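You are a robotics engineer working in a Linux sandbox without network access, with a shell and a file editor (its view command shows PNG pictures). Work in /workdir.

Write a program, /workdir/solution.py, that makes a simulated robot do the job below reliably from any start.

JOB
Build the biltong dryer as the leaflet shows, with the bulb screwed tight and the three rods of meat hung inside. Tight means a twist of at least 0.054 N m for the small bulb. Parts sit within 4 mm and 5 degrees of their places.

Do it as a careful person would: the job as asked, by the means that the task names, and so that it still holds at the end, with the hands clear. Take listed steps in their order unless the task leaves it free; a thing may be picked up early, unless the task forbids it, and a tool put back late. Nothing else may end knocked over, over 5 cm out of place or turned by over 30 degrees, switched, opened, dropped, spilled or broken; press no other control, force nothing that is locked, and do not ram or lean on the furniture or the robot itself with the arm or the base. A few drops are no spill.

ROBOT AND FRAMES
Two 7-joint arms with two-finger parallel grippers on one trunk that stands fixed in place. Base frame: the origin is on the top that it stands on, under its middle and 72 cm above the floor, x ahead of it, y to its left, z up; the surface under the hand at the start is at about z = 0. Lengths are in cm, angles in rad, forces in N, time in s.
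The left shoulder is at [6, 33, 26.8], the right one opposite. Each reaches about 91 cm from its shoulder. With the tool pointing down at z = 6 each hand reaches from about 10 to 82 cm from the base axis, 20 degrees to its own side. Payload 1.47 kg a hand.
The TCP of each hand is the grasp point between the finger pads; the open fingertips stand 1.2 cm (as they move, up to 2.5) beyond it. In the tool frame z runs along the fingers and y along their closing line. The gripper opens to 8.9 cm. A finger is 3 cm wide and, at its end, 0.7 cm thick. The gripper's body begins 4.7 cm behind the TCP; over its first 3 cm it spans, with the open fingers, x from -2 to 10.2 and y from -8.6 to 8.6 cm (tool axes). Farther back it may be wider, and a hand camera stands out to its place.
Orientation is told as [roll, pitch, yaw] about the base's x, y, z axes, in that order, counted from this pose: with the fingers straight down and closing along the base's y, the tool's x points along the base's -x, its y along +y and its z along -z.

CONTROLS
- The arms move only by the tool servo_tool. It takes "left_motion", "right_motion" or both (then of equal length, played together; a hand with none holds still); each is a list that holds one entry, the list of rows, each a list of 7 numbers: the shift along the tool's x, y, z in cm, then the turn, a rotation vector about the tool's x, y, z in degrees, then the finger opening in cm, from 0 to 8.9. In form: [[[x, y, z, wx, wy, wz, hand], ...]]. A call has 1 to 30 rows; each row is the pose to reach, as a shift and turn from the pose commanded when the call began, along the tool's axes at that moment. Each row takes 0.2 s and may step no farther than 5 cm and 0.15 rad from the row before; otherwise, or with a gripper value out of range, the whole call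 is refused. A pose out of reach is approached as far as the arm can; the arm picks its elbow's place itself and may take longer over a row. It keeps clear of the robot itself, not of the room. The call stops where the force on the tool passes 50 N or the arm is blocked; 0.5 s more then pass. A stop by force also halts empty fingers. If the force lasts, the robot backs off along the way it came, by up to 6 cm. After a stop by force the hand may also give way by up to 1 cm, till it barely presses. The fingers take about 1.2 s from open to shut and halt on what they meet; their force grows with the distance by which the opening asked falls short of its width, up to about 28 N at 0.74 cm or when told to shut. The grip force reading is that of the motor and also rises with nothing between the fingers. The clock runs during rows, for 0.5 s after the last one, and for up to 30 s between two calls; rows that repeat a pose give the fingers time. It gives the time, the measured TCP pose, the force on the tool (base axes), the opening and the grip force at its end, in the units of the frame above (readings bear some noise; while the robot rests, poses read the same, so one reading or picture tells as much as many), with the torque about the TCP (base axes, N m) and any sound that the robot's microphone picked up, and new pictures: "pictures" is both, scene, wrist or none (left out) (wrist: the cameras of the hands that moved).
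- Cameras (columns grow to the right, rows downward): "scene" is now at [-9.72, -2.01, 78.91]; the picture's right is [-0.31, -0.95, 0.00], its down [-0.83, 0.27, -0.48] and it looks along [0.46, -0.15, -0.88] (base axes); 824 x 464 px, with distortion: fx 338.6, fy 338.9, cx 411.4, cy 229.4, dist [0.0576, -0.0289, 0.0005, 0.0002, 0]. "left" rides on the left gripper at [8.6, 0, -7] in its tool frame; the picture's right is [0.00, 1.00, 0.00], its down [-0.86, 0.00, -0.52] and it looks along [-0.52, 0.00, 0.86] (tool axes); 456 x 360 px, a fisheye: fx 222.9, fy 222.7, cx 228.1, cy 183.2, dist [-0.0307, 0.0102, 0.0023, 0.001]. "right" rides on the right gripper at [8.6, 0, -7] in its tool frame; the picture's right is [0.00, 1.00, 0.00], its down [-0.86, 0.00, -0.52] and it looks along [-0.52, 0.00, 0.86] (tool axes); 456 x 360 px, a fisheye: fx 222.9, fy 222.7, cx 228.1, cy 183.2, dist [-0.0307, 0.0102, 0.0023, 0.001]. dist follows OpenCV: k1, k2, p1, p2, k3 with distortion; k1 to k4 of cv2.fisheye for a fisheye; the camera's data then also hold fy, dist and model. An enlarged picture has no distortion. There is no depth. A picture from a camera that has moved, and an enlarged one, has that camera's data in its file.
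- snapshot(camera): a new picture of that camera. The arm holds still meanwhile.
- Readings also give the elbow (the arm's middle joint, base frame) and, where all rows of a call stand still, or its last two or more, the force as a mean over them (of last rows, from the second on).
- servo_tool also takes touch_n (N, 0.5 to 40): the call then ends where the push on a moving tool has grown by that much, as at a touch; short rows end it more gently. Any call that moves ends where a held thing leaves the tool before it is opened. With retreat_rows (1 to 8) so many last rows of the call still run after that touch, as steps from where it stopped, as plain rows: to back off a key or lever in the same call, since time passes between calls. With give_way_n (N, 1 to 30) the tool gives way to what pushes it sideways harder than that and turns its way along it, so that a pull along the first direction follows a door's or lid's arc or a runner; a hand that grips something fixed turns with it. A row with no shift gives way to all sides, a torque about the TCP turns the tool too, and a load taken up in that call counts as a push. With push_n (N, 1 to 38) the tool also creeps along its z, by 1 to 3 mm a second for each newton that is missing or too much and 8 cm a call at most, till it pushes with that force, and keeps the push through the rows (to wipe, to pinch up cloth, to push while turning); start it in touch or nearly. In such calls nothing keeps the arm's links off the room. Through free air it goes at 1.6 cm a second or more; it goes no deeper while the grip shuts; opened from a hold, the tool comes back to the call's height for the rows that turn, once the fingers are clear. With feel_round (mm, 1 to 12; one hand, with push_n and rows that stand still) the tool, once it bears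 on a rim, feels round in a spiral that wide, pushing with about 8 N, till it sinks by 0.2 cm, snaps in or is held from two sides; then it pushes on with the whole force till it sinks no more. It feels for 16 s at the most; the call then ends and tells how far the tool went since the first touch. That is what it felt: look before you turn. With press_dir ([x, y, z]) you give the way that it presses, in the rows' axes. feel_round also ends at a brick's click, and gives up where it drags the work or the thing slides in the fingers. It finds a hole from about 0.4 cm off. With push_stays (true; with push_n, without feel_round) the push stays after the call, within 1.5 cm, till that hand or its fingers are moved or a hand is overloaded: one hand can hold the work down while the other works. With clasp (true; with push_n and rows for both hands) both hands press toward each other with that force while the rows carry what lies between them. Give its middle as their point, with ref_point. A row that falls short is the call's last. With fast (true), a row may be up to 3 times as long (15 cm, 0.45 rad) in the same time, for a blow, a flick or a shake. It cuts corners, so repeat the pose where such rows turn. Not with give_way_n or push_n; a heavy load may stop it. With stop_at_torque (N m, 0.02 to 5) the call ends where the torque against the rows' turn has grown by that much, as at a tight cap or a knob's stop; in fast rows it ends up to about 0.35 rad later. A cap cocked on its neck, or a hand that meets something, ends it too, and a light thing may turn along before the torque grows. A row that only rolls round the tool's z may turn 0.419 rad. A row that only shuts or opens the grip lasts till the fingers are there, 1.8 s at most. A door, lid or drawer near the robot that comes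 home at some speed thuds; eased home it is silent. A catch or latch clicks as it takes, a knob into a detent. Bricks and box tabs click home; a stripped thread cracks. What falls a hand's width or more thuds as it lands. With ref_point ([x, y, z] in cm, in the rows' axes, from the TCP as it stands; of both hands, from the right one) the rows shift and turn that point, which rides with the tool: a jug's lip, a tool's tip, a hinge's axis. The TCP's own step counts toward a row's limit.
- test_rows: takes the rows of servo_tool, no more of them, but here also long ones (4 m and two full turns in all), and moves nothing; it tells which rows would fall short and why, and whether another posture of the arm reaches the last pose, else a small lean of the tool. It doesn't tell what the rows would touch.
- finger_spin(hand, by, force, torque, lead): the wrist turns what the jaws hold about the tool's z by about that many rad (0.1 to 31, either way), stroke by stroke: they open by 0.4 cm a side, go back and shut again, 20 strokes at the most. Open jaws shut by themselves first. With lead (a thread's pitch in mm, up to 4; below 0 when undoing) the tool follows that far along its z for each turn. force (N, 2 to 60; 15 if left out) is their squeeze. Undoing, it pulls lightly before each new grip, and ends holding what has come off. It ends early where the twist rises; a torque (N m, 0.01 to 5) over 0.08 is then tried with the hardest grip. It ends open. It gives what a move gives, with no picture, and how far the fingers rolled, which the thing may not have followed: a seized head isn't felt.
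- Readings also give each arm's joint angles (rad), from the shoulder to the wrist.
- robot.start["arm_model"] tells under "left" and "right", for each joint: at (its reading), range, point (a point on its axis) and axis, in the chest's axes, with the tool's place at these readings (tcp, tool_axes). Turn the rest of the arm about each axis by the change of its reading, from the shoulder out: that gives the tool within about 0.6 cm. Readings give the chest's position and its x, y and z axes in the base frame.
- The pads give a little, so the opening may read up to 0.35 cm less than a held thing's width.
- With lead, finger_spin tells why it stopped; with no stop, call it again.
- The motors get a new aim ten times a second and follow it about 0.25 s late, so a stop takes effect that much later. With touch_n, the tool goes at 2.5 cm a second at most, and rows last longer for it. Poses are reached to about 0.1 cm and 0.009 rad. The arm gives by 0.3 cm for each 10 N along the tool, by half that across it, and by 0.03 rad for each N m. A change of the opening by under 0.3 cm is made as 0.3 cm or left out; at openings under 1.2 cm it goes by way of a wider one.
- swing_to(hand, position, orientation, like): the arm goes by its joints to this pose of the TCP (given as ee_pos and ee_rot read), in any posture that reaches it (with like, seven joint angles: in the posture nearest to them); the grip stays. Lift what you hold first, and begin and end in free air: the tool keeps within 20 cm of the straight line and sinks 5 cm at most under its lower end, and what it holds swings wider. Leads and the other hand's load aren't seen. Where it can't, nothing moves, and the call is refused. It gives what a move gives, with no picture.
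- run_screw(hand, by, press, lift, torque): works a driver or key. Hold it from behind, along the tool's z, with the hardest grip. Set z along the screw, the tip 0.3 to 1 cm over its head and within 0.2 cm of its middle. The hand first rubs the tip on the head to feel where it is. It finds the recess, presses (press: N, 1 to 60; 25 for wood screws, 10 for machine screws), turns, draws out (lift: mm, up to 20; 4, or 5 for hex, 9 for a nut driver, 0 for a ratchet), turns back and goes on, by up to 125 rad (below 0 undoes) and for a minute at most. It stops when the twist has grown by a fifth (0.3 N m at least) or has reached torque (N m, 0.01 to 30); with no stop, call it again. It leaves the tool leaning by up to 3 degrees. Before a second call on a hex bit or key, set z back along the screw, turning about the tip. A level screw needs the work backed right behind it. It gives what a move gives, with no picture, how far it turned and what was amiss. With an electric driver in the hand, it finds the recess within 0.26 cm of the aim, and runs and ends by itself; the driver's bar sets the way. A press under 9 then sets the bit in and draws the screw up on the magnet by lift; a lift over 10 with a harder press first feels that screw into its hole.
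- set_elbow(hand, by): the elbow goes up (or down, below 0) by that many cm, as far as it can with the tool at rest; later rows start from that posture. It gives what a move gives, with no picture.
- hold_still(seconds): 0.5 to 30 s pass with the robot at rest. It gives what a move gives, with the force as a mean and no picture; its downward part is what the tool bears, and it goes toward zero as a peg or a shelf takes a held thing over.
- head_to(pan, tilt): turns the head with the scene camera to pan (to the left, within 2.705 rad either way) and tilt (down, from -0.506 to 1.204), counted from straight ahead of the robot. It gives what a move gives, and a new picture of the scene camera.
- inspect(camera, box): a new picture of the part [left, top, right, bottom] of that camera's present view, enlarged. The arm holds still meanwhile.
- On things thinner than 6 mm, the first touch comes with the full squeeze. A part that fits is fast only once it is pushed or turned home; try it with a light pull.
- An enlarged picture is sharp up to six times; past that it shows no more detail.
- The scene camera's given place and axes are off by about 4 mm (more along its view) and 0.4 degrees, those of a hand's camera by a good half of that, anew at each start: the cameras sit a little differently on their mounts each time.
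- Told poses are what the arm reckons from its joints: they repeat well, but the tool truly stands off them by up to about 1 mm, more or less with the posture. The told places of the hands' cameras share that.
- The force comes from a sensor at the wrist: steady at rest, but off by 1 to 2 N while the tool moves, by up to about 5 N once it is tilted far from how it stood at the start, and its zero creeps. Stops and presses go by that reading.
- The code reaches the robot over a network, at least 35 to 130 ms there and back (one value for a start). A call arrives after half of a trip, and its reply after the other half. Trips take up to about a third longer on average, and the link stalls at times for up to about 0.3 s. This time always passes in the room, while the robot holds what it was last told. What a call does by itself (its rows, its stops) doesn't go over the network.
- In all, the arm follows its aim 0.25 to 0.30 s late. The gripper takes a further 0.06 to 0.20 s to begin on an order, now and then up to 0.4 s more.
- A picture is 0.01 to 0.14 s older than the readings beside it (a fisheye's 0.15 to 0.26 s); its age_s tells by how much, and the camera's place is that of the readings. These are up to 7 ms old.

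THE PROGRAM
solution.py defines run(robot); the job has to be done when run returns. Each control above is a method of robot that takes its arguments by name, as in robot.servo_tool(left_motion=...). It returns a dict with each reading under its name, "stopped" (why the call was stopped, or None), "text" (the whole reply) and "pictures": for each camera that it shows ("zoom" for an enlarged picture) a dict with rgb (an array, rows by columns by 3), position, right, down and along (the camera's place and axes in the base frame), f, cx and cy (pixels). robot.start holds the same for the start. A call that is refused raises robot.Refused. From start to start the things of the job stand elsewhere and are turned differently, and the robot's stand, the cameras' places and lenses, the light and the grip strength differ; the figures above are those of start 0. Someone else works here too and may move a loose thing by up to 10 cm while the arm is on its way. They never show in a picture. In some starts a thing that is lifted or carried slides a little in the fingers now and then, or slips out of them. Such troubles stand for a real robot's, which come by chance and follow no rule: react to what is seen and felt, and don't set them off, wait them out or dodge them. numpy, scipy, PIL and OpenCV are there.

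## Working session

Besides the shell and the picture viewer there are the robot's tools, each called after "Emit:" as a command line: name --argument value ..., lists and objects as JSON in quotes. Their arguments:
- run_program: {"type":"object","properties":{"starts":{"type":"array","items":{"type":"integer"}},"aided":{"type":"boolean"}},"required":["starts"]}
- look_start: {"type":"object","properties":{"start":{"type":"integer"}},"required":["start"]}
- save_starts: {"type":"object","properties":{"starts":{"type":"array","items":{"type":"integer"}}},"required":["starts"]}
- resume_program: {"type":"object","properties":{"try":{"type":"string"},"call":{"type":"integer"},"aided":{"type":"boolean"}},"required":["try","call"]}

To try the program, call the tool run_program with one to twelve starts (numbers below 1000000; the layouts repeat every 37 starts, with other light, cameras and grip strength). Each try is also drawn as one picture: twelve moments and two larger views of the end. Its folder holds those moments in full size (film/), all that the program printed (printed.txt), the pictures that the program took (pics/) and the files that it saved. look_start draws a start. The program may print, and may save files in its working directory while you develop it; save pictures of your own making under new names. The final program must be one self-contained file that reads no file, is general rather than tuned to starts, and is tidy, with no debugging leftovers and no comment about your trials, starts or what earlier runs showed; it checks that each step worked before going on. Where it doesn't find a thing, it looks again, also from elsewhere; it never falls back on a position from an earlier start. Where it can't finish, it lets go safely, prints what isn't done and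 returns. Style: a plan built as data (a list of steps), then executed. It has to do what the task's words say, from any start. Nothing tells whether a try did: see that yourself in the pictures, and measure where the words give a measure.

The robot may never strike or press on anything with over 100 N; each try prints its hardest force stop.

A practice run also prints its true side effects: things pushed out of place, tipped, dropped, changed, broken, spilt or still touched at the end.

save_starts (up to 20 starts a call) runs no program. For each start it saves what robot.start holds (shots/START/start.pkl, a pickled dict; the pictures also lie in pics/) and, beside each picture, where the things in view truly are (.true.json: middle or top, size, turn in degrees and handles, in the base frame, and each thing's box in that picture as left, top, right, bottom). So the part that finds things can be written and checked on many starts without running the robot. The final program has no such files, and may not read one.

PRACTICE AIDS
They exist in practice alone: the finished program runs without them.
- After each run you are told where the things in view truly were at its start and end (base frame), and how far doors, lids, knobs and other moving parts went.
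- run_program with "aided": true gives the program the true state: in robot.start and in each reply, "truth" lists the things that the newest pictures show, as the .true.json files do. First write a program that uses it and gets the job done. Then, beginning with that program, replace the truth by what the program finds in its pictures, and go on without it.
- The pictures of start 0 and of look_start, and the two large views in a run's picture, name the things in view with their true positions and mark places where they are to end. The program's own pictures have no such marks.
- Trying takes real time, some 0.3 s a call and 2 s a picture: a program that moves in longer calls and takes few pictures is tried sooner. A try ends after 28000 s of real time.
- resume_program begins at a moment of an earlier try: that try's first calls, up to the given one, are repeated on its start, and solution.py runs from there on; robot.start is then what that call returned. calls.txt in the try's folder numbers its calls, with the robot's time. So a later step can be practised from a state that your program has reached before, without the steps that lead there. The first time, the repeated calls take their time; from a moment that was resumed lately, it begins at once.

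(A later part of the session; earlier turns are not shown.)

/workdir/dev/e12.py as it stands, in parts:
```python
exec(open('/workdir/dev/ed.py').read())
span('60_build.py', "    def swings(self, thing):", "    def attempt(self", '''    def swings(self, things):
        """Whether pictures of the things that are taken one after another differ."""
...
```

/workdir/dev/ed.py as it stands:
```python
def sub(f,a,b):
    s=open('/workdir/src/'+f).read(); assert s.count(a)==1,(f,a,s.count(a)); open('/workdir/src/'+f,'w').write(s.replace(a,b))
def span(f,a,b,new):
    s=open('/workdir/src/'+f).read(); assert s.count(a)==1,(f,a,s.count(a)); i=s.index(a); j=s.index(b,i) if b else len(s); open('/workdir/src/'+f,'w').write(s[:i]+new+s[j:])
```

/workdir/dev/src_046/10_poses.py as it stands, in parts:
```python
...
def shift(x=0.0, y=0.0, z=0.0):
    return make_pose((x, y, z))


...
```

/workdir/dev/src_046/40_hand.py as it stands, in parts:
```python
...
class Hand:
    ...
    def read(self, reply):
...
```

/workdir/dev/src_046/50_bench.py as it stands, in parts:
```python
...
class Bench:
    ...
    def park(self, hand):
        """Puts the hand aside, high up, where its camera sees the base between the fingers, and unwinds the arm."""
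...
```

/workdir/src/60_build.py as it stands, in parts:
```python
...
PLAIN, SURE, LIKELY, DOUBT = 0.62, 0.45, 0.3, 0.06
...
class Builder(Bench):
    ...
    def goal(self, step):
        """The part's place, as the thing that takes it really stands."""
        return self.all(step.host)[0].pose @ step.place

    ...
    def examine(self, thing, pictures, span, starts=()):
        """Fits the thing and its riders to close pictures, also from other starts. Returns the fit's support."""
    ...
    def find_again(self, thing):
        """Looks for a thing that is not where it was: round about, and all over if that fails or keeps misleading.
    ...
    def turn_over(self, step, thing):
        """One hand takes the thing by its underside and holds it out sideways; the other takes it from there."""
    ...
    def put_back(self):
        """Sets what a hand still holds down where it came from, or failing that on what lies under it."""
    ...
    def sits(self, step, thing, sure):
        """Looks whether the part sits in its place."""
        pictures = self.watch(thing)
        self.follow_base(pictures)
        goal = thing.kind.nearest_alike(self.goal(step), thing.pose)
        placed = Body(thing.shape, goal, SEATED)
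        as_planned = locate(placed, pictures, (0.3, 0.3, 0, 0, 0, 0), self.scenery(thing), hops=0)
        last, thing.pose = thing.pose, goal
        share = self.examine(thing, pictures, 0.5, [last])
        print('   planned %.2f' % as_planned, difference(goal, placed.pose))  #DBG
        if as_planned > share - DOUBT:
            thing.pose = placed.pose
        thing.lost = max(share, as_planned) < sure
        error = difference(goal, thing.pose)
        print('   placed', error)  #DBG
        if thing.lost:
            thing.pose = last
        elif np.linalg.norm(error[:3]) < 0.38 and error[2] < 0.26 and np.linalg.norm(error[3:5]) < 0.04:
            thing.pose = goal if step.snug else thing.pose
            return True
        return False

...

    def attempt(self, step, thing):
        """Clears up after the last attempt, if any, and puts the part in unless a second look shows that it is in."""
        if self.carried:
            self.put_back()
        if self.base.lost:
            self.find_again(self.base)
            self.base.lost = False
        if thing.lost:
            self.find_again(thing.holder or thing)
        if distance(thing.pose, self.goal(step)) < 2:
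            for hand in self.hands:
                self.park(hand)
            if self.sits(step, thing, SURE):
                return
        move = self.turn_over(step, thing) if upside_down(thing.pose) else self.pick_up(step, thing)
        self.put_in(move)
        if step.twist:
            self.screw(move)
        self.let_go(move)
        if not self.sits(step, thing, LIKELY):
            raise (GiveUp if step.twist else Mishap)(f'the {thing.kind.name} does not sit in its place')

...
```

```bash
cd /workdir && cat src/30_seeing.py src/27_kit.py src/25_gripper.py
```

```text
# ---------------------------------------------------------------- fitting shapes to pictures

NEAR = (0.12, 0.08, 0.05, 0.03, 0.0, 0.0)
WIDE = (0.6, 0.45, 0.3, 0.2) + NEAR
FIXED = (0,) * 6
HOP = (0.3, 0.3, 0.4, 0.08, 0.08, 0.04)
PERFECT = 0.85


class Estimate:
    """A pose that a fit may adjust. Spread is its doubt along and about its own axes; 0 holds an axis fixed."""

    def __init__(self, pose, spread=FIXED):
        self.pose = pose
        self.doubt(spread)

    def doubt(self, spread):
        self.prior, self.spread = self.pose, np.array(spread, float)


class Body(Estimate):
    def __init__(self, shape, pose, spread=FIXED):
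        super().__init__(pose, spread)
        self.shape = shape

    def placed(self):
        return [(self.pose, solid) for solid in self.shape.solids]


class Picture:
    """The camera's true pose is the told one, corrected by its mount and by the slack of this one standpoint."""

    def __init__(self, data, mount, slack=None, screens=()):
        self.data, self.mount, self.screens = data, mount, list(screens)
        self.slack = slack or Estimate(np.eye(4))
        axes = Rotation.from_matrix(np.array([data['right'], data['down'], data['along']]).T).as_matrix()
        self.told = make_pose(data['position'], axes)
        self.rgb = np.asarray(data['rgb'], np.float32)
        self.smoothed = {}

    @property
    def pose(self):
        return self.told @ self.mount.pose @ self.slack.pose

    def pixels(self, local):
        """Pixels of points in the camera's axes."""
        data, depth = self.data, np.maximum(local[..., 2], 1e-3)
        x, y = local[..., 0] / depth, local[..., 1] / depth
        if data.get('model') == 'fisheye':
            radius = np.maximum(np.hypot(x, y), 1e-9)
            angle = np.arctan(radius)
            scale = angle * np.polyval(np.r_[data['dist'][::-1], 1], angle ** 2) / radius
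            x, y = x * scale, y * scale
        elif data.get('model') == 'radial':
            k1, k2, p1, p2, k3 = data['dist']
            square = np.minimum(x * x + y * y, 2.5)
            scale = np.polyval([k3, k2, k1, 1], square)
            x, y = (x * scale + 2 * p1 * x * y + p2 * (square + 2 * x * x),
                    y * scale + 2 * p2 * x * y + p1 * (square + 2 * y * y))
        columns, rows = data['f'] * x + data['cx'], data.get('fy', data['f']) * y + data['cy']
        return np.stack([columns, rows], axis=-1) - PIXEL_ORIGIN

    def project(self, points):
        return self.pixels(apply(inverse(self.pose), points))

    def within(self, pixels, margin=3):
        rows, columns = self.rgb.shape[:2]
        inside = ((pixels > margin) & (pixels < (columns - margin, rows - margin))).all(axis=-1)
        if self.data.get('model') == 'fisheye':
            inside &= np.linalg.norm(pixels - (self.data['cx'], self.data['cy']), axis=-1) < 0.49 * columns
        return inside

    def shows(self, points, solids=()):
        eye = self.pose[:3, 3]
        seen, rays = self.within(self.project(points)), unit(points - eye)
        for pose, solid in itertools.chain(self.screens, solids):
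            middle = apply(pose, solid.middle) - eye
            near = np.flatnonzero(seen & ((rays @ middle) ** 2 > middle @ middle - solid.radius ** 2))
            if len(near) and not solid.glass:
                back = inverse(pose)
                seen[near] = ~solid.hides(apply(back, points[near]), apply(back, eye))
        return seen

    def sample(self, pixels, blur=0.6):
        blur = round(blur * 2) / 2
        if blur not in self.smoothed:
            self.smoothed[blur] = cv2.GaussianBlur(self.rgb, (0, 0), blur)
        grid = pixels.reshape(len(pixels), -1, 2).astype(np.float32)
        values = cv2.remap(self.smoothed[blur], grid, None, cv2.INTER_LINEAR, borderMode=cv2.BORDER_REPLICATE)
        return values.reshape(*pixels.shape[:-1], 3)


class Trace:
    """The edge pieces of one body in one picture, and how they move across themselves with the poses."""

    def __init__(self, body, picture, solids):
        self.body, self.picture = body, picture
        to_camera = inverse(picture.pose) @ body.pose
        middles, halves = body.shape.edges(inverse(to_camera)[:3, 3])
        span = picture.project(apply(body.pose, middles + halves)) - picture.project(apply(body.pose, middles - halves))
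        keep = picture.shows(apply(body.pose, middles), solids) & (np.linalg.norm(span, axis=1) > 1.2)
        self.points, self.span = middles[keep], span[keep]
        local = apply(to_camera, self.points)
        self.pixels = picture.pixels(local)
        self.normal = unit(self.span[:, ::-1] * (1, -1))
        slope = np.stack([((picture.pixels(local + step) - self.pixels) * self.normal).sum(axis=1)
                          for step in np.eye(3) * 1e-3], axis=1) / 1e-3
        own = slope @ to_camera[:3, :3]
        self.by_body = np.hstack([own, np.cross(self.points, own)])
        self.by_camera = -np.hstack([slope, np.cross(local, slope)])
        self.scale = np.linalg.norm(slope, axis=1)
        self.noise = np.hypot(0.35, 0.025 * self.scale)

    def profiles(self, reach, step):
        """Offsets across the pieces (px) and the picture's edge strength there, from 0 to 1."""
        count = math.ceil(reach / step) + 2
        offsets = np.arange(-count, count + 1) * step
        along = np.linspace(-0.4, 0.4, 7)[None, None, :, None] * self.span[:, None, None, :]
        across = offsets[None, :, None, None] * self.normal[:, None, None, :]
        colour = self.picture.sample(self.pixels[:, None, None, :] + across + along, max(0.6, 0.7 * step)).mean(axis=2)
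        change = np.linalg.norm(colour[:, 2:] - colour[:, :-2], axis=2) / (2 * step) * max(1.0, step)
        change *= 160 / (colour[:, 1:-1].mean(axis=2) + 60)
        return offsets[1:-1], change ** 2 / (change ** 2 + FAINT_EDGE ** 2) * (0.75 + 0.25 * change / (change + 25))

    def match(self, reach):
        """For each piece the offset (px) of the likeliest edge within about reach cm, and its strength."""
        width = np.maximum(reach * self.scale, 2 * self.noise)
        step = max(0.5, float(np.median(width)) / 8)
        offsets, strength = self.profiles(2 * float(np.percentile(width, 80)), step)
        before, at, after = strength[:, :-2], strength[:, 1:-1], strength[:, 2:]
        peak = (at >= before) & (at > after)
        place = offsets[1:-1] + step * 0.5 * (before - after) / np.minimum(before - 2 * at + after, -1e-9)
        best = np.argmax(peak * at * np.exp(-0.5 * (np.where(peak, place, 0) / width[:, None]) ** 2), axis=1)
        rows = np.arange(len(best))
        return np.where(peak, place, 0)[rows, best], (peak * at)[rows, best], width


def traces(bodies, pictures, scenery=()):
    solids = [entry for body in (*bodies, *scenery) for entry in body.placed()]
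    found = [Trace(body, picture, solids) for body in bodies for picture in pictures]
    return [trace for trace in found if len(trace.points)]


def adjust(bodies, pictures, scenery=(), reaches=NEAR):
    """Moves every free estimate so that the bodies' edges lie on the pictures' edges."""
    free = {id(e): e for e in (*bodies, *(p.mount for p in pictures), *(p.slack for p in pictures)) if e.spread.any()}
    column = {key: 6 * k for k, key in enumerate(free)}
    if not free:
        return
    stiffness = np.concatenate([1 / np.maximum(e.spread, 1e-6) ** 2 for e in free.values()])
    for reach in reaches:
        equations = []
        for trace in traces(bodies, pictures, scenery):
            slope = np.zeros((len(trace.points), len(stiffness)))
            for estimate, part in ((trace.body, trace.by_body), (trace.picture.mount, trace.by_camera),
                                   (trace.picture.slack, trace.by_camera)):
                if id(estimate) in column:
                    slope[:, column[id(estimate)]:column[id(estimate)] + 6] = part
            equations.append((slope, *trace.match(reach), trace.noise))
        if not equations:
            return
        slope, offset, strength, width, noise = map(np.concatenate, zip(*equations))
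        pull = np.concatenate([difference(e.pose, e.prior) for e in free.values()])
        change = np.zeros(len(stiffness))
        for tight in (1.0, 0.7, 0.5, 0.5):
            miss = (offset - slope @ change) / np.maximum(width * tight, noise)
            weight = strength / (1 + miss ** 2 / 2) ** 2 / (2 * noise) ** 2
            change = np.linalg.solve(slope.T @ (slope * weight[:, None]) + np.diag(stiffness),
                                     slope.T @ (weight * offset) + stiffness * pull)
        for key, estimate in free.items():
            estimate.pose = nudged(estimate.pose, change[column[key]:column[key] + 6])


def support(body, pictures, scenery=()):
    """The share of the body's edge pieces in view that lie on an edge, and their number."""
    hits = []
    for trace in traces([body], pictures, scenery):
        offset, strength, _ = trace.match(0.0)
        hits += list((np.abs(offset) < 1.6 * trace.noise) & (strength > 0.35))
    return (float(np.mean(hits)) if hits else 0.0), len(hits)


def likely_changes(found, spans, count):
    """The changes within the spans that put most pieces on edges, best first."""
    steps = 11 if np.count_nonzero(spans) > 2 else 16
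    axes = [np.linspace(-span, span, 2 * steps + 1) if span else [0.0] for span in spans]
    grid = np.stack(np.meshgrid(*axes, indexing='ij'), axis=-1)
    score = np.zeros(grid.shape[:-1])
    for trace in found:
        slope = trace.by_body
        travel = np.abs(slope) @ spans
        step = max(0.7, float(np.median(travel)) / steps / 3)
        offsets, strength = trace.profiles(min(float(travel.max()), 60 * step), step)
        strength = ndimage.uniform_filter1d(ndimage.maximum_filter1d(strength, 3, axis=1), 3, axis=1)
        moved = grid.astype(np.float32) @ slope.T.astype(np.float32)
        index = np.clip(np.rint((moved - offsets[0]) / step), 0, len(offsets) - 1)
        score += strength[np.arange(len(slope)), index.astype(int)].sum(axis=-1)
    peaks = np.flatnonzero(score == ndimage.maximum_filter(score, 3))
    return grid.reshape(-1, 6)[peaks[np.argsort(-score.ravel()[peaks])[:count]]]


def locate(body, pictures, spans, scenery=(), tries=3, hops=16):
    """Searches round the body's pose, up to the spans along its own axes, and fits it. From the best fit it hops
    about at random, so as not to stay on the wrong one of two edges that run close together. Returns the support."""
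    spans, start, dice = np.array(spans, float), body.pose, np.random.default_rng(0)

    def fit(pose, reaches):
        body.pose = pose
        adjust([body], pictures, scenery, reaches)
        share, pieces = support(body, pictures, scenery)
        share *= pieces / (pieces + 12)
        moved = np.abs(difference(start, body.pose))[spans > 0] / spans[spans > 0]
        return share - 0.04 * min(1.0, np.linalg.norm(moved)), share, body.pose

    found = traces([body], pictures, scenery)
    changes = likely_changes(found, spans, tries) if found else []
    best = max((fit(nudged(start, change), NEAR) for change in (np.zeros(6), *changes)), key=lambda result: result[0])
    for _ in range(hops):
        if best[1] < PERFECT:
            result = fit(nudged(best[2], dice.normal(size=6) * np.minimum(body.spread, HOP)), WIDE[2:])
            best = result if result[0] > best[0] + 0.015 else best
    _, share, body.pose = best
    return share


class TopView:
    """The pictures laid on the level z: their colours, and their edges as strength and twice the direction."""

    def __init__(self, pictures, solids, xs, ys, z):
        points = np.stack(np.broadcast_arrays(xs[:, None], ys[None, :], z), axis=-1)
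        self.layers, self.views, edges = [], np.full(points.shape[:2], 0.5), 0j
        for picture in pictures:
            rays = picture.pose[:3, 3] - points
            seen = unit(rays)[..., 2] > 0.55
            seen[seen] = picture.shows(points[seen], solids)
            if seen.any():
                per_cell = picture.data['f'] * (xs[1] - xs[0]) / np.median(np.linalg.norm(rays[seen], axis=1))
                colour = picture.sample(picture.project(points), max(0.6, 0.4 * per_cell))
                along_x, along_y = np.gradient(colour, axis=(0, 1))
                change = ((along_y - 1j * along_x) ** 2).sum(axis=2) * (160 / (colour.mean(axis=2) + 60)) ** 2
                edges = edges + seen * change / (np.abs(change) + CLEAR_EDGE ** 2)
                self.layers.append((seen, (colour[..., 2] - colour[..., 0]) / (colour[..., 2] + colour[..., 0] + 10)))
                self.views += seen
        self.edges = (edges / self.views).astype(np.complex64)

    def tinted(self, tint):
        inside = sum(seen * np.clip(0.5 + np.minimum(cool - tint[0], tint[1] - cool) / 0.06, 0, 1)
                     for seen, cool in self.layers)
        return (inside / self.views).astype(np.float32)


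def search(shape, pictures, scenery, area, floor, turns, attitudes=()):
    """Scores and poses at which the shape's upper side fits the pictures best, upright or in one of the attitudes.
    Upright, it repeats so often in a full turn."""
    radius = max(np.linalg.norm(apply(attitude, shape.corners)[:, :2], axis=1).max()
                 for attitude in (np.eye(4), *attitudes))
    cell = 0.3 if radius < 8 else 0.5
    rim = math.ceil(radius / cell) + 1
    xs, ys = (np.arange(low - rim * cell, high + rim * cell, cell) for low, high in area)
    rows, columns = len(xs) - 2 * rim, len(ys) - 2 * rim
    solids = [entry for body in scenery for entry in body.placed()]
    view = functools.cache(lambda z: TopView(pictures, solids, xs, ys, floor + z))
    tinted = functools.cache(lambda z, tint: view(z).tinted(tint))

    def under(field, point, spin):
        place = complex(*point[:2]) * spin / cell
        return field[rim + round(place.real):, rim + round(place.imag):][:rows, :columns]

    def spots(attitude, repeats, count):
        middles, halves = shape.edges(apply(inverse(attitude), (0, 0, 1e4)))
        middles, halves = apply(attitude, middles), unit(halves @ attitude[:3, :3].T)
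        level = np.abs(halves[:, 2]) < 0.8
        pieces = list(zip(middles[level], unit(halves[level, :2]) @ (1, 1j)))
        patches = [(tint, apply(attitude, point)) for tint, point in shape.patches]
        best, best_yaw = np.zeros((rows, columns)), np.zeros((rows, columns))
        for yaw in np.arange(0, 2 * PI / repeats, 1.5 * cell / radius) if repeats else [0.0]:
            spin = np.exp(1j * yaw)
            edges = sum(under(view(round(2 * point[2]) / 2).edges, point, spin)
                        * complex(direction * spin).conjugate() ** 2 for point, direction in pieces).real / len(pieces)
            colours = sum(under(tinted(round(point[2]), tint), point, spin) for tint, point in patches) / len(patches)
            best_yaw[edges * colours > best] = yaw
            best = np.maximum(best, edges * colours)
        peaks = np.argwhere((best == ndimage.maximum_filter(best, 7)) & (best > 0))
        return [(best[i, j], shift(xs[rim + i], ys[rim + j], floor) @ turn(z=best_yaw[i, j]) @ attitude)
                for i, j in sorted(peaks, key=lambda peak: -best[tuple(peak)])[:count]]

    return spots(np.eye(4), turns, 10) + [spot for attitude in attitudes for spot in spots(attitude, 1, 2)]

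# ---------------------------------------------------------------- the kit's parts, each standing on z = 0

MAT = 0.7
DECK = 2.4
POCKET_Y, SLOT_Y, GROOVE, NOTCH = 6.8, 11.51, 5.5, 3.2
BOARD_TOP, NOTCH_DEPTH = 14.8, 1.4


def base_shape():
    shape = Shape(1.0)
    shape.box(7.58, 13.4, 0.1, DECK)
    shape.solids = [block(7.58, 13.4, 0, DECK - 0.25)]
    for side in (-1, 1):
        for y, half_x, half_y in ((POCKET_Y, 4.575, 2.875), (SLOT_Y, 6.55, 0.635)):
            shape.loop(rectangle(half_x + 0.2, half_y + 0.2, DECK, y=side * y))
            shape.loop(rectangle(half_x, half_y, DECK - 0.22, y=side * y), INWARD)
    shape.lathe((2.22, DECK), (2.22, 2.8), (2.08, 3.0))
    shape.lathe((1.3, 3.0), (1.3, 4.4))
    for radius, z, facing in ((2.22, DECK, SIDEWAYS), (2.22, 2.8, None), (1.3, 4.4, None), (0.84, 4.4, None)):
        shape.ring(radius, z, facing)
    shape.paint(WOOD, rectangle(6, 2, DECK))
    shape.paint(GREY, circle(1.6, DECK + 0.6, 4))
    return shape


def bulb_shape():
    shape = Shape(0.4)
    shape.lathe((0.25, 0), (0.68, 0.3), (0.68, 1.35))
    shape.lathe((0.88, 1.35), (1.28, 2.05), (1.28, 3.85), (0.63, 4.9))
    for radius, z, facing in ((1.28, 2.05, SIDEWAYS), (1.28, 3.85, AWAY), (0.63, 4.9, (-1, -0.3))):
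        shape.ring(radius, z, facing)
    shape.paint(GREY, circle(0.7, 4.0, 4))
    return shape


def guard_shape():
    shape = Shape(0.7)
    shape.lathe((2.57, 0), (2.57, 6.1), (2.28, 6.6))
    for radius, z, facing in ((2.57, 0, DOWNWARD), (2.4, 0, DOWNWARD), (2.57, 0.1, SIDEWAYS), (2.57, 1.2, SIDEWAYS),
                              (2.57, 5.62, SIDEWAYS), (2.28, 6.6, None)):
        shape.ring(radius, z, facing)
    shape.paint(GREY, circle(1.0, 2.0, 3) + circle(1.2, 3.5, 4) + circle(1.2, 5.0, 4))
    return shape


def dish_shape():
    shape = Shape(0.8)
    shape.loop(rectangle(4.3, 2.6, 0, corner=0.6), (-1, -0.3))
    shape.loop(rectangle(4.5, 2.8, 0.4, corner=0.78), SIDEWAYS)
    shape.loop(rectangle(4.5, 2.8, 2.6, corner=0.78))
    shape.loop(rectangle(4.3, 2.6, 2.6, corner=0.58))
    shape.paint(GREY, rectangle(3.5, 1.8, 2.6) + rectangle(1.2, 1.8, 2.6))
    shape.solids = [block(4.3, 2.6, 0, 0.2), block(4.3, 2.6, 0.2, 2.6, glass=True)]
    for side in (-1, 1):
        shape.solids += [block(4.2, 0.1, 0, 2.6, y=side * 2.7), block(0.1, 2.5, 0, 2.6, x=side * 4.4)]
    return shape


def board_shape():
    """Its grooves face -x."""
    shape, top, seat = Shape(0.7), BOARD_TOP, BOARD_TOP - NOTCH_DEPTH
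    for side in (-1, 1):
        inner, near, far, end = (side * y for y in (NOTCH + 0.74, GROOVE - 0.185, GROOVE + 0.185, 6.48))
        shape.loop([(0.6, inner, top), (0.6, end, top), (-0.6, end, top), (-0.6, far, top), (-0.06, far, top),
                    (-0.06, near, top), (-0.6, near, top), (-0.6, inner, top)])
        shape.loop(rectangle(0.6, NOTCH / 2 - 0.74, top, y=side * NOTCH / 2))
        shape.solids += [block(0.6, NOTCH / 2 - 0.74, seat, top, y=side * NOTCH / 2),
                         block(0.6, abs(end - inner) / 2, seat, top, y=(end + inner) / 2)]
        for y in (near, far):
            shape.line((-0.6, y, 0), (-0.6, y, top), (-1, 0, 0))
        x = side * 0.6
        for y in (-6.48, 6.48):
            shape.line((x, y, 0), (x, y, top))
        for y in (-NOTCH, 0, NOTCH):
            notch = [(x, y + across, z) for across, z in ((-0.74, top), (-0.46, top - 0.45), (-0.46, seat),
                                                          (0.46, seat), (0.46, top - 0.45), (0.74, top))]
            for start, stop in zip(notch, notch[1:]):
                shape.line(start, stop, (side, 0, 0))
    shape.loop(rectangle(0.6, 6.48, 0), SIDEWAYS)
    shape.solids.append(block(0.6, 6.48, 0, seat))
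    shape.paint(WOOD, [(0, y, top) for y in (-4.8, -1.6, 1.6, 4.8)])
    return shape


def pane_shape():
    shape = Shape(1.0)
    shape.box(0.4, 10.66, 11.92, 13.4)
    for side in (-1, 1):
        for y, half in ((10.66, 0.4), (11.35, 0.15)):
            for x in np.linspace(-half, half, 5)[:-1]:
                shape.line((x, side * y, 13.4), (x + half / 2, side * y, 13.4))
        for x in (-0.15, 0.15):
            shape.line((x, side * 11.35, 0), (x, side * 11.35, 13.4), (0, side, 0))
        shape.line((0, side * 11.35, 0), (0, side * 11.35, 13.4), (0, -side, 0))
    shape.line((0, -11.35, 0), (0, 11.35, 0), (0, 0, 1))
    shape.paint(WOOD, [(0, y, 13.4) for y in (-9, -3, 3, 9)])
    shape.solids.append(block(0.15, 11.35, 0, 13.4, glass=True))
    return shape


ROD_AXIS = 9.6


def rod_shape():
    shape, frame = Shape(1.0), shift(z=ROD_AXIS) @ turn(x=PI / 2)
    shape.lathe((0.4, -12), (0.4, 12), frame=frame)
    for side in (-1, 1):
        for radius, y in ((0.4, 12), (0.5, 8.4), (0.5, 5.3)):
            shape.loop(list(apply(frame, circle(radius, side * y, 8))))
        shape.solids += [block(0.45, 0.95, 0, 8.0, y=side * y) for y in (5.3, 8.4)]
    shape.paint(GREY, [(0, y, ROD_AXIS) for y in (-9, -3, 3, 9)])
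    return shape


def lid_shape():
    shape = Shape(1.0)
    shape.box(7.4, 13.0, 0, 1.6)
    shape.lathe((2.75, 1.6), (2.75, 3.2))
    for radius, z, facing in ((2.75, 1.6, SIDEWAYS), (2.75, 3.2, None), (2.33, 3.2, None)):
        shape.ring(radius, z, facing)
    shape.paint(WOOD, rectangle(6, 11, 1.6) + rectangle(5, 4, 1.6))
    shape.paint((-0.1, 0.4), circle(2.2, 3.2, 8))
    return shape


def fan_shape():
    shape = Shape(0.7)
    shape.lathe((2.15, 0), (2.15, 1.35))
    shape.lathe((2.79, 1.35), (2.79, 2.85), (2.6, 3.0))
    for radius, z, facing in ((2.15, 0, SIDEWAYS), (2.15, 0, DOWNWARD), (2.79, 1.35, SIDEWAYS), (2.79, 1.35, DOWNWARD),
                              (2.79, 2.82, AWAY)):
        shape.ring(radius, z, facing)
    for radius in (2.42, 1.83, 1.4, 0.96, 0.57):
        shape.ring(radius, 3.0)
    shape.paint((-0.1, 0.15), circle(1.5, 3.0, 6))
    return shape


def rack_shape():
    shape = Shape(1.5)
    shape.box(16.2, 13.8, 0, MAT - 0.15)
    shape.box(8.45, 12.6, MAT - 0.15, 3.05, x=7.9)
    shape.solids.append(block(1.2, 1.2, MAT, 2.1, x=-4.4, y=-4.0))
    shape.paint(BLUE, rectangle(6, 12, MAT, x=-8) + rectangle(2, 6, MAT, x=-8) + rectangle(5, 10, 3.1, x=8))
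    return shape


def stand_shape():
    shape = Shape(1.5)
    shape.box(16.25, 13.75, 0, MAT - 0.1, x=-0.15)
    for side in (-1, 1):
        shape.box(6.15, 0.6, MAT - 0.1, 14.05, x=9.15, y=side * SLOT_Y)
    shape.paint(BLUE, rectangle(2.1, SLOT_Y, 14.2, x=9.2) + rectangle(5, 1.5, MAT, x=9.2) + rectangle(6, 9, MAT, x=-4))
    return shape


def leaflet_shape():
    shape = Shape(2.0)
    face = [(-9.6, 21.1, 0.2), (-9.6, -21.1, 0.2), (5.7, -21.1, 26.5), (5.7, 21.1, 26.5)]
    shape.loop(face)
    shape.paint(GREY, [(0.58 * z - 9.6, y, z) for z in (2, 13, 24) for y in range(-19, 20, 4)])
    shape.solids.append(Solid(face + rectangle(9.6, 21.1, 0)))
    return shape

def prism(half_x, outline):
    """A solid from an outline in y and z."""
    return Solid([(x, y, z) for x in (-half_x, half_x) for y, z in outline])


def finger_reach(opening):
    """How far the fingertips stand beyond the TCP."""
    return math.sqrt(5.5 ** 2 - (opening / 2 - 0.9) ** 2) - 3.0


@functools.cache
def gripper_solids(opening):
    """The two pads, then the rest of the hand, in the tool's axes."""
    pad, tip = opening / 2, finger_reach(opening)
    solids = [prism(1.55, [(side * (pad + y), tip + z) for y, z in ((0, 0), (0.7, 0), (0.8, -3.8), (0, -3.8))])
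              for side in (-1, 1)]
    for side in (-1, 1):
        rib = ((0.7, -0.6), (1.2, -1.3), (1.8, -3.7), (3.3, -5.8), (0.7, -5.8))
        elbow = ((pad + 0.5, tip - 4.2), (pad + 3.3, tip - 5.8), (pad + 4.1, tip - 7.6), (4.0, -10.0), (1.5, -7.6))
        solids += [prism(0.8, [(side * (pad + y), tip + z) for y, z in rib]),
                   prism(1.5, [(side * y, z) for y, z in elbow])]
    solids.append(Solid(rectangle(2.2, 3.5, -4.7) + rectangle(2.6, 5.5, -8) + rectangle(3.8, 5.5, -15, corner=2)))
    solids.append(block(1.15, 1.5, -11.9, -8.1, x=-4.55))
    solids.append(block(1.6, 1.6, -9.6, -5.6, x=9.0))
    solids.append(block(3.5, 1.6, -13, -9, x=6.5))
    solids.append(Solid(circle(5, -15, 12) + circle(5.5, -28, 12)))
    return solids


@functools.cache
def gripper_skin(opening):
    solids = gripper_solids(opening)
    fine = solids[:3] + solids[4:5]
    return np.vstack([solid.skin(0.5) for solid in fine] + [solid.skin(1.2) for solid in solids[3:]])


def clearance(points, poses, obstacles, enough=3.0, too_little=0.0):
    """The least gap between points that ride through the poses and the obstacles, up to enough."""
    least = enough
    for pose in poses:
        moved = apply(pose, points)
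        low, high = moved.min(axis=0), moved.max(axis=0)
        for place, solid, bounds in obstacles:
            if (bounds[0] - least < high).all() and (bounds[1] + least > low).all():
                near = moved[((moved > bounds[0] - least) & (moved < bounds[1] + least)).all(axis=1)]
                if len(near):
                    least = min(least, solid.gap(apply(place, near)).min())
        if least < too_little:
            break
    return least


def as_obstacles(placed):
    corners = [apply(pose, solid.corners) for pose, solid in placed]
    return [(inverse(pose), solid, (points.min(axis=0), points.max(axis=0)))
            for (pose, solid), points in zip(placed, corners)]
```

```bash
cd /workdir && cat src/10_poses.py src/20_shapes.py
```

```text
# ---------------------------------------------------------------- poses

def make_pose(position=(0, 0, 0), rotation=None):
    pose = np.eye(4)
    pose[:3, 3] = position
    if rotation is not None:
        pose[:3, :3] = rotation
    return pose


def shift(x=0.0, y=0.0, z=0.0):
    return make_pose((x, y, z))


def turn(x=0.0, y=0.0, z=0.0):
    return make_pose(rotation=Rotation.from_rotvec((x, y, z)).as_matrix())


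def inverse(pose):
    return np.linalg.inv(pose)


def apply(pose, points):
    return np.asarray(points, float) @ pose[:3, :3].T + pose[:3, 3]


def rotvec(pose):
    return Rotation.from_matrix(pose[:3, :3]).as_rotvec()


def nudged(pose, change):
    """The pose shifted by change[:3] and turned by change[3:], in its own axes."""
    return pose @ shift(*change[:3]) @ turn(*change[3:])


def difference(start, end):
    """The change that nudges start into end."""
    relative = inverse(start) @ end
    return np.r_[relative[:3, 3], rotvec(relative)]


def heading(pose):
    return math.atan2(pose[1, 0] - pose[0, 1], pose[0, 0] + pose[1, 1])


def tipped(pose):
    return pose[2, 2] < math.cos(0.1)


def upside_down(pose):
    return pose[2, 2] < -0.3


def upright(pose):
    return shift(*pose[:3, 3]) @ turn(z=heading(pose))


def wrap(angle):
    return (angle + PI) % (2 * PI) - PI


def unit(vectors):
    vectors = np.asarray(vectors, float)
    return vectors / np.maximum(np.linalg.norm(vectors, axis=-1, keepdims=True), 1e-9)


def distance(a, b):
    return float(np.linalg.norm(a[:3, 3] - b[:3, 3]))


def separation(a, b, lever):
    """How far two poses are apart, a turn counting as at the end of that lever."""
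    return float(np.linalg.norm(difference(a, b) * np.repeat((1, lever), 3)))


def alignment(a, b):
    """The cosine between the z axes of two poses."""
    return float(a[:3, 2] @ b[:3, 2])


DOWN = make_pose(rotation=np.diag([-1.0, 1.0, -1.0]))


def tool_pose(position, yaw=0.0, lean=0.0):
    """Fingers down, turned by yaw, then leant about the closing line (above 0 the camera's side rises)."""
    return shift(*position) @ turn(z=yaw) @ turn(y=lean) @ DOWN


def straight(start, end, step):
    """Poses along the straight way from start to end, at most step cm apart."""
    change = difference(start, end)
    count = max(1, math.ceil(max(np.linalg.norm(change[:3]) / step, np.linalg.norm(change[3:]) / ROW_TURN)))
    return [nudged(start, change * (k + 1) / count) for k in range(count)]


# ---------------------------------------------------------------- shapes

SIDEWAYS, INWARD, AWAY, DOWNWARD = (1, 0), (-1, 1), (-1, 0.15), (0, -1)
WOOD, GREY, BLUE = (-0.5, -0.06), (-0.1, 0.06), (0.0, 0.4)


class Solid:
    """A convex lump, for hiding edges and for keeping clear."""

    def __init__(self, corners, glass=False):
        self.glass = glass
        hull = ConvexHull(np.asarray(corners, float))
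        self.planes = np.unique(hull.equations.round(5), axis=0)
        self.corners = hull.points[hull.vertices]
        self.facets = hull.points[hull.simplices]
        self.middle = (hull.min_bound + hull.max_bound) / 2
        self.radius = float(np.linalg.norm(hull.points - self.middle, axis=1).max())

    def gap(self, points):
        return (points @ self.planes[:, :3].T + self.planes[:, 3]).max(axis=-1)

    def hides(self, points, eye):
        at_points = points @ self.planes[:, :3].T + self.planes[:, 3] + 0.02
        at_eye = self.planes[:, :3] @ eye + self.planes[:, 3] + 0.02
        slope = at_eye - at_points
        crossing = -at_points / np.where(np.abs(slope) < 1e-9, 1e-9, slope)
        enters = np.where(slope < 0, crossing, 0).max(axis=1)
        leaves = np.where(slope >= 0, crossing, 1).min(axis=1)
        return (np.maximum(enters, 0) < np.minimum(leaves, 1)) & (at_eye.max() > 0)

    def skin(self, spacing=1.0):
        points = []
        for a, b, c in self.facets:
            count = math.ceil(max(map(np.linalg.norm, (b - a, c - a, c - b))) / (0.6 * spacing))
            steps = np.array([(i, j) for i in range(count + 1) for j in range(count + 1 - i)]) / count
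            points.append(a + steps @ np.array([b - a, c - a]))
        points = np.vstack([self.corners] + points)
        return points[np.unique((points / spacing).round(), axis=0, return_index=True)[1]]


def rectangle(half_x, half_y, z, x=0.0, y=0.0, corner=0.0):
    """The corners of a level rectangle, anticlockwise, rounded off if asked."""
    points = []
    for quarter, (side_x, side_y) in enumerate(((1, 1), (-1, 1), (-1, -1), (1, -1))):
        for angle in (quarter + np.linspace(0, 1, 4 if corner else 1)) * PI / 2:
            points.append((x + side_x * (half_x - corner) + corner * math.cos(angle),
                           y + side_y * (half_y - corner) + corner * math.sin(angle), z))
    return points


def circle(radius, z, count=24):
    return [(radius * math.cos(a), radius * math.sin(a), z) for a in np.arange(count) * 2 * PI / count]


def block(half_x, half_y, low, high, x=0.0, y=0.0, glass=False):
    return Solid(rectangle(half_x, half_y, low, x, y) + rectangle(half_x, half_y, high, x, y), glass)


class Shape:
    """A part's edges in short pieces, its round surfaces and its solids, in the part's own axes."""

    def __init__(self, piece=0.8):
        self.piece = piece
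        self.pieces = np.zeros((0, 9))
        self.cones = []
        self.solids = []
        self.patches = []

    def cut(self, start, end):
        count = max(1, round(np.linalg.norm(np.subtract(end, start)) / self.piece))
        half = np.subtract(end, start) / count / 2
        return np.array([np.r_[start + half * (2 * k + 1), half] for k in range(count)])

    def line(self, start, end, facing=(0, 0, 0)):
        """An edge; with facing, it shows only from that side."""
        self.pieces = np.vstack([self.pieces, [np.r_[row, unit(facing)] for row in self.cut(start, end)]])

    def loop(self, points, facing=None):
        """A closed edge; facing is (outward, upward) for a level, anticlockwise one."""
        for start, end in zip(points, points[1:] + points[:1]):
            outward = unit(np.cross(np.subtract(end, start), (0, 0, 1)))
            self.line(start, end, facing[0] * outward + (0, 0, facing[1]) if facing else (0, 0, 0))

    def ring(self, radius, z, facing=None):
        self.loop(circle(radius * 1.008, z, 24 if radius > 1 else 12), facing)

    def box(self, half_x, half_y, low, high, x=0.0, y=0.0):
        lower, upper = rectangle(half_x, half_y, low, x, y), rectangle(half_x, half_y, high, x, y)
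        self.loop(lower, SIDEWAYS)
        self.loop(upper)
        for start, end in zip(lower, upper):
            self.line(start, end)
        self.solids.append(Solid(lower + upper))

    def lathe(self, *profile, frame=np.eye(4)):
        """A convex round body about the frame's z, from (radius, z) pairs."""
        self.cones += [(frame, *pair) for pair in zip(profile, profile[1:])]
        self.solids.append(Solid(apply(frame, [point for radius, z in profile for point in circle(radius, z, 20)])))

    def paint(self, tint, points):
        """Points of the upper side whose colour lies in that range from warm to cool."""
        self.patches += [(tint, point) for point in points]

    def include(self, other, pose):
        pieces = (other.pieces.reshape(-1, 3) @ pose[:3, :3].T).reshape(-1, 9)
        self.pieces = np.vstack([self.pieces, pieces + np.r_[pose[:3, 3], np.zeros(6)]])
        self.cones += [(pose @ frame, *ends) for frame, *ends in other.cones]
        self.patches += [(tint, apply(pose, point)) for tint, point in other.patches]
        self.solids += [Solid(apply(pose, solid.corners), solid.glass) for solid in other.solids]

    def edges(self, eye):
        """Middles and half spans of the pieces and outlines that face an eye."""
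        facing = self.pieces[:, 6:]
        shows = ((unit(eye - self.pieces[:, :3]) * facing).sum(axis=1) > 0.12) | ~facing.any(axis=1)
        found = [self.pieces[shows, :6]]
        for frame, (r0, z0), (r1, z1) in self.cones:
            x, y, z = apply(inverse(frame), eye)
            cosine = (r0 + (r1 - r0) * (z - z0) / (z1 - z0)) / max(math.hypot(x, y), 1e-6)
            for side in (-1, 1) if abs(cosine) < 1 else ():
                spoke = frame @ turn(z=math.atan2(y, x) + side * math.acos(cosine))
                found.append(self.cut(*apply(spoke, [(r0, 0, z0), (r1, 0, z1)])))
        found = np.vstack(found)
        return found[:, :3], found[:, 3:]

    def skin(self):
        return np.vstack([solid.skin() for solid in self.solids])

    def corners(self):
        return np.vstack([solid.corners for solid in self.solids])
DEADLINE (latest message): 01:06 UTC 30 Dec
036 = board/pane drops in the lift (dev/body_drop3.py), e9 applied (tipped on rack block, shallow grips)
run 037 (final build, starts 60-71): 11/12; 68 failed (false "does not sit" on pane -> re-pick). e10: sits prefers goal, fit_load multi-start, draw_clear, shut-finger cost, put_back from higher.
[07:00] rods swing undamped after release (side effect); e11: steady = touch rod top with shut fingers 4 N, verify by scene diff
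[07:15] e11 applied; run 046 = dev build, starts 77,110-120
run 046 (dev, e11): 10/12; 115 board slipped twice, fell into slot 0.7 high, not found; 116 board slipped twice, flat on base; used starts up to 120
```

```bash
cd /workdir && cat > dev/e13.py <<'E'
exec(open('/workdir/dev/ed.py').read())
sub('60_build.py', '''        last, thing.pose = thing.pose, goal
        share = self.examine(thing, pictures, 0.5, [last])
''', '''        last, thing.pose = thing.pose, goal
        stuck = [shift(z=step.mouth * part) @ goal for part in (0.5, 1.0) if thing.lost]
        share = self.examine(thing, pictures, 0.5, [last, *stuck])
''')
span('60_build.py', '''    def attempt(self, step, thing):''', '''        move = self.turn_over(step''', '''    def is_in(self, step, thing):
        """Whether a part that lies about at its place, or has been lost over it, proves to sit there."""
        if np.linalg.norm((thing.pose - self.goal(step))[:2, 3]) > 2:
            return False
        for hand in self.hands:
            self.park(hand)
        return self.sits(step, thing, PLAIN if thing.lost else SURE)

    def attempt(self, step, thing):
        """Clears up after the last attempt, if any, and puts the part in unless a second look shows that it is in."""
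        if self.carried:
            self.put_back()
        if self.base.lost:
            self.find_again(self.base)
            self.base.lost = False
        if self.is_in(step, thing):
            return
        if thing.lost:
            self.find_again(thing.holder or thing)
            thing.lost = False
            if self.is_in(step, thing):
                return
''')
E
grep -n "\.lost" src/*.py | cut -c1-170; grep -n -i "left the tool" runs/046_start115/calls.txt runs/046_start116/calls.txt | cut -c1-200; sed -n 170,200p runs/046_start115/calls.txt | cut -c1-150
```

```text
src/45_kinds.py:79:        self.built = self.lost = self.handled = False
src/60_build.py:106:        thing.lost = True
src/60_build.py:170:        sure = LIKELY if thing.lost else SURE
src/60_build.py:175:        hand.opening, thing.lost = hold.opening, True
src/60_build.py:185:                move.origin, thing.lost, thing.guesses, self.carried = thing.pose, False, [], move
src/60_build.py:193:        thing.lost = alignment(expected, thing.pose) > 0
src/60_build.py:194:        trouble = 'was not where it had been' if thing.lost else 'lies the other way up'
src/60_build.py:229:            thing.lost, self.carried = np.linalg.norm(thing.pose[:2, 3] - move.origin[:2, 3]) > 4, None
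src/60_build.py:230:            thing.pose = upright(shift(z=-thing.pose[2, 3]) @ thing.pose) if thing.lost else move.origin
src/60_build.py:288:            self.base.lost = True
src/60_build.py:370:        thing.lost = max(share, as_planned) < sure
src/60_build.py:373:        if thing.lost:
src/60_build.py:418:        if self.base.lost:
src/60_build.py:420:            self.base.lost = False
src/60_build.py:421:        if thing.lost:
170 368.1 s inspect
171 368.2 s inspect
172 368.3 s inspect
173 370.1 s test_rows
174 370.4 s test_rows
175 370.5 s test_rows
176 376.5 s servo_tool
177 376.5 s inspect
178 376.6 s inspect
179 376.7 s snapshot
180 381.9 s servo_tool
181 382.0 s inspect
182 384.5 s servo_tool
183 385.9 s servo_tool
184 386.0 s inspect
185 387.1 s test_rows
186 388.7 s servo_tool
187 388.8 s test_rows
188 389.1 s test_rows
189 389.1 s test_rows
190 396.4 s servo_tool
191 397.1 s servo_tool
192 397.2 s inspect
193 397.3 s inspect
194 400.4 s servo_tool
195 400.5 s inspect
196 403.1 s servo_tool
197 404.6 s servo_tool
198 404.7 s inspect
199 405.7 s test_rows
200 412.1 s servo_tool
```

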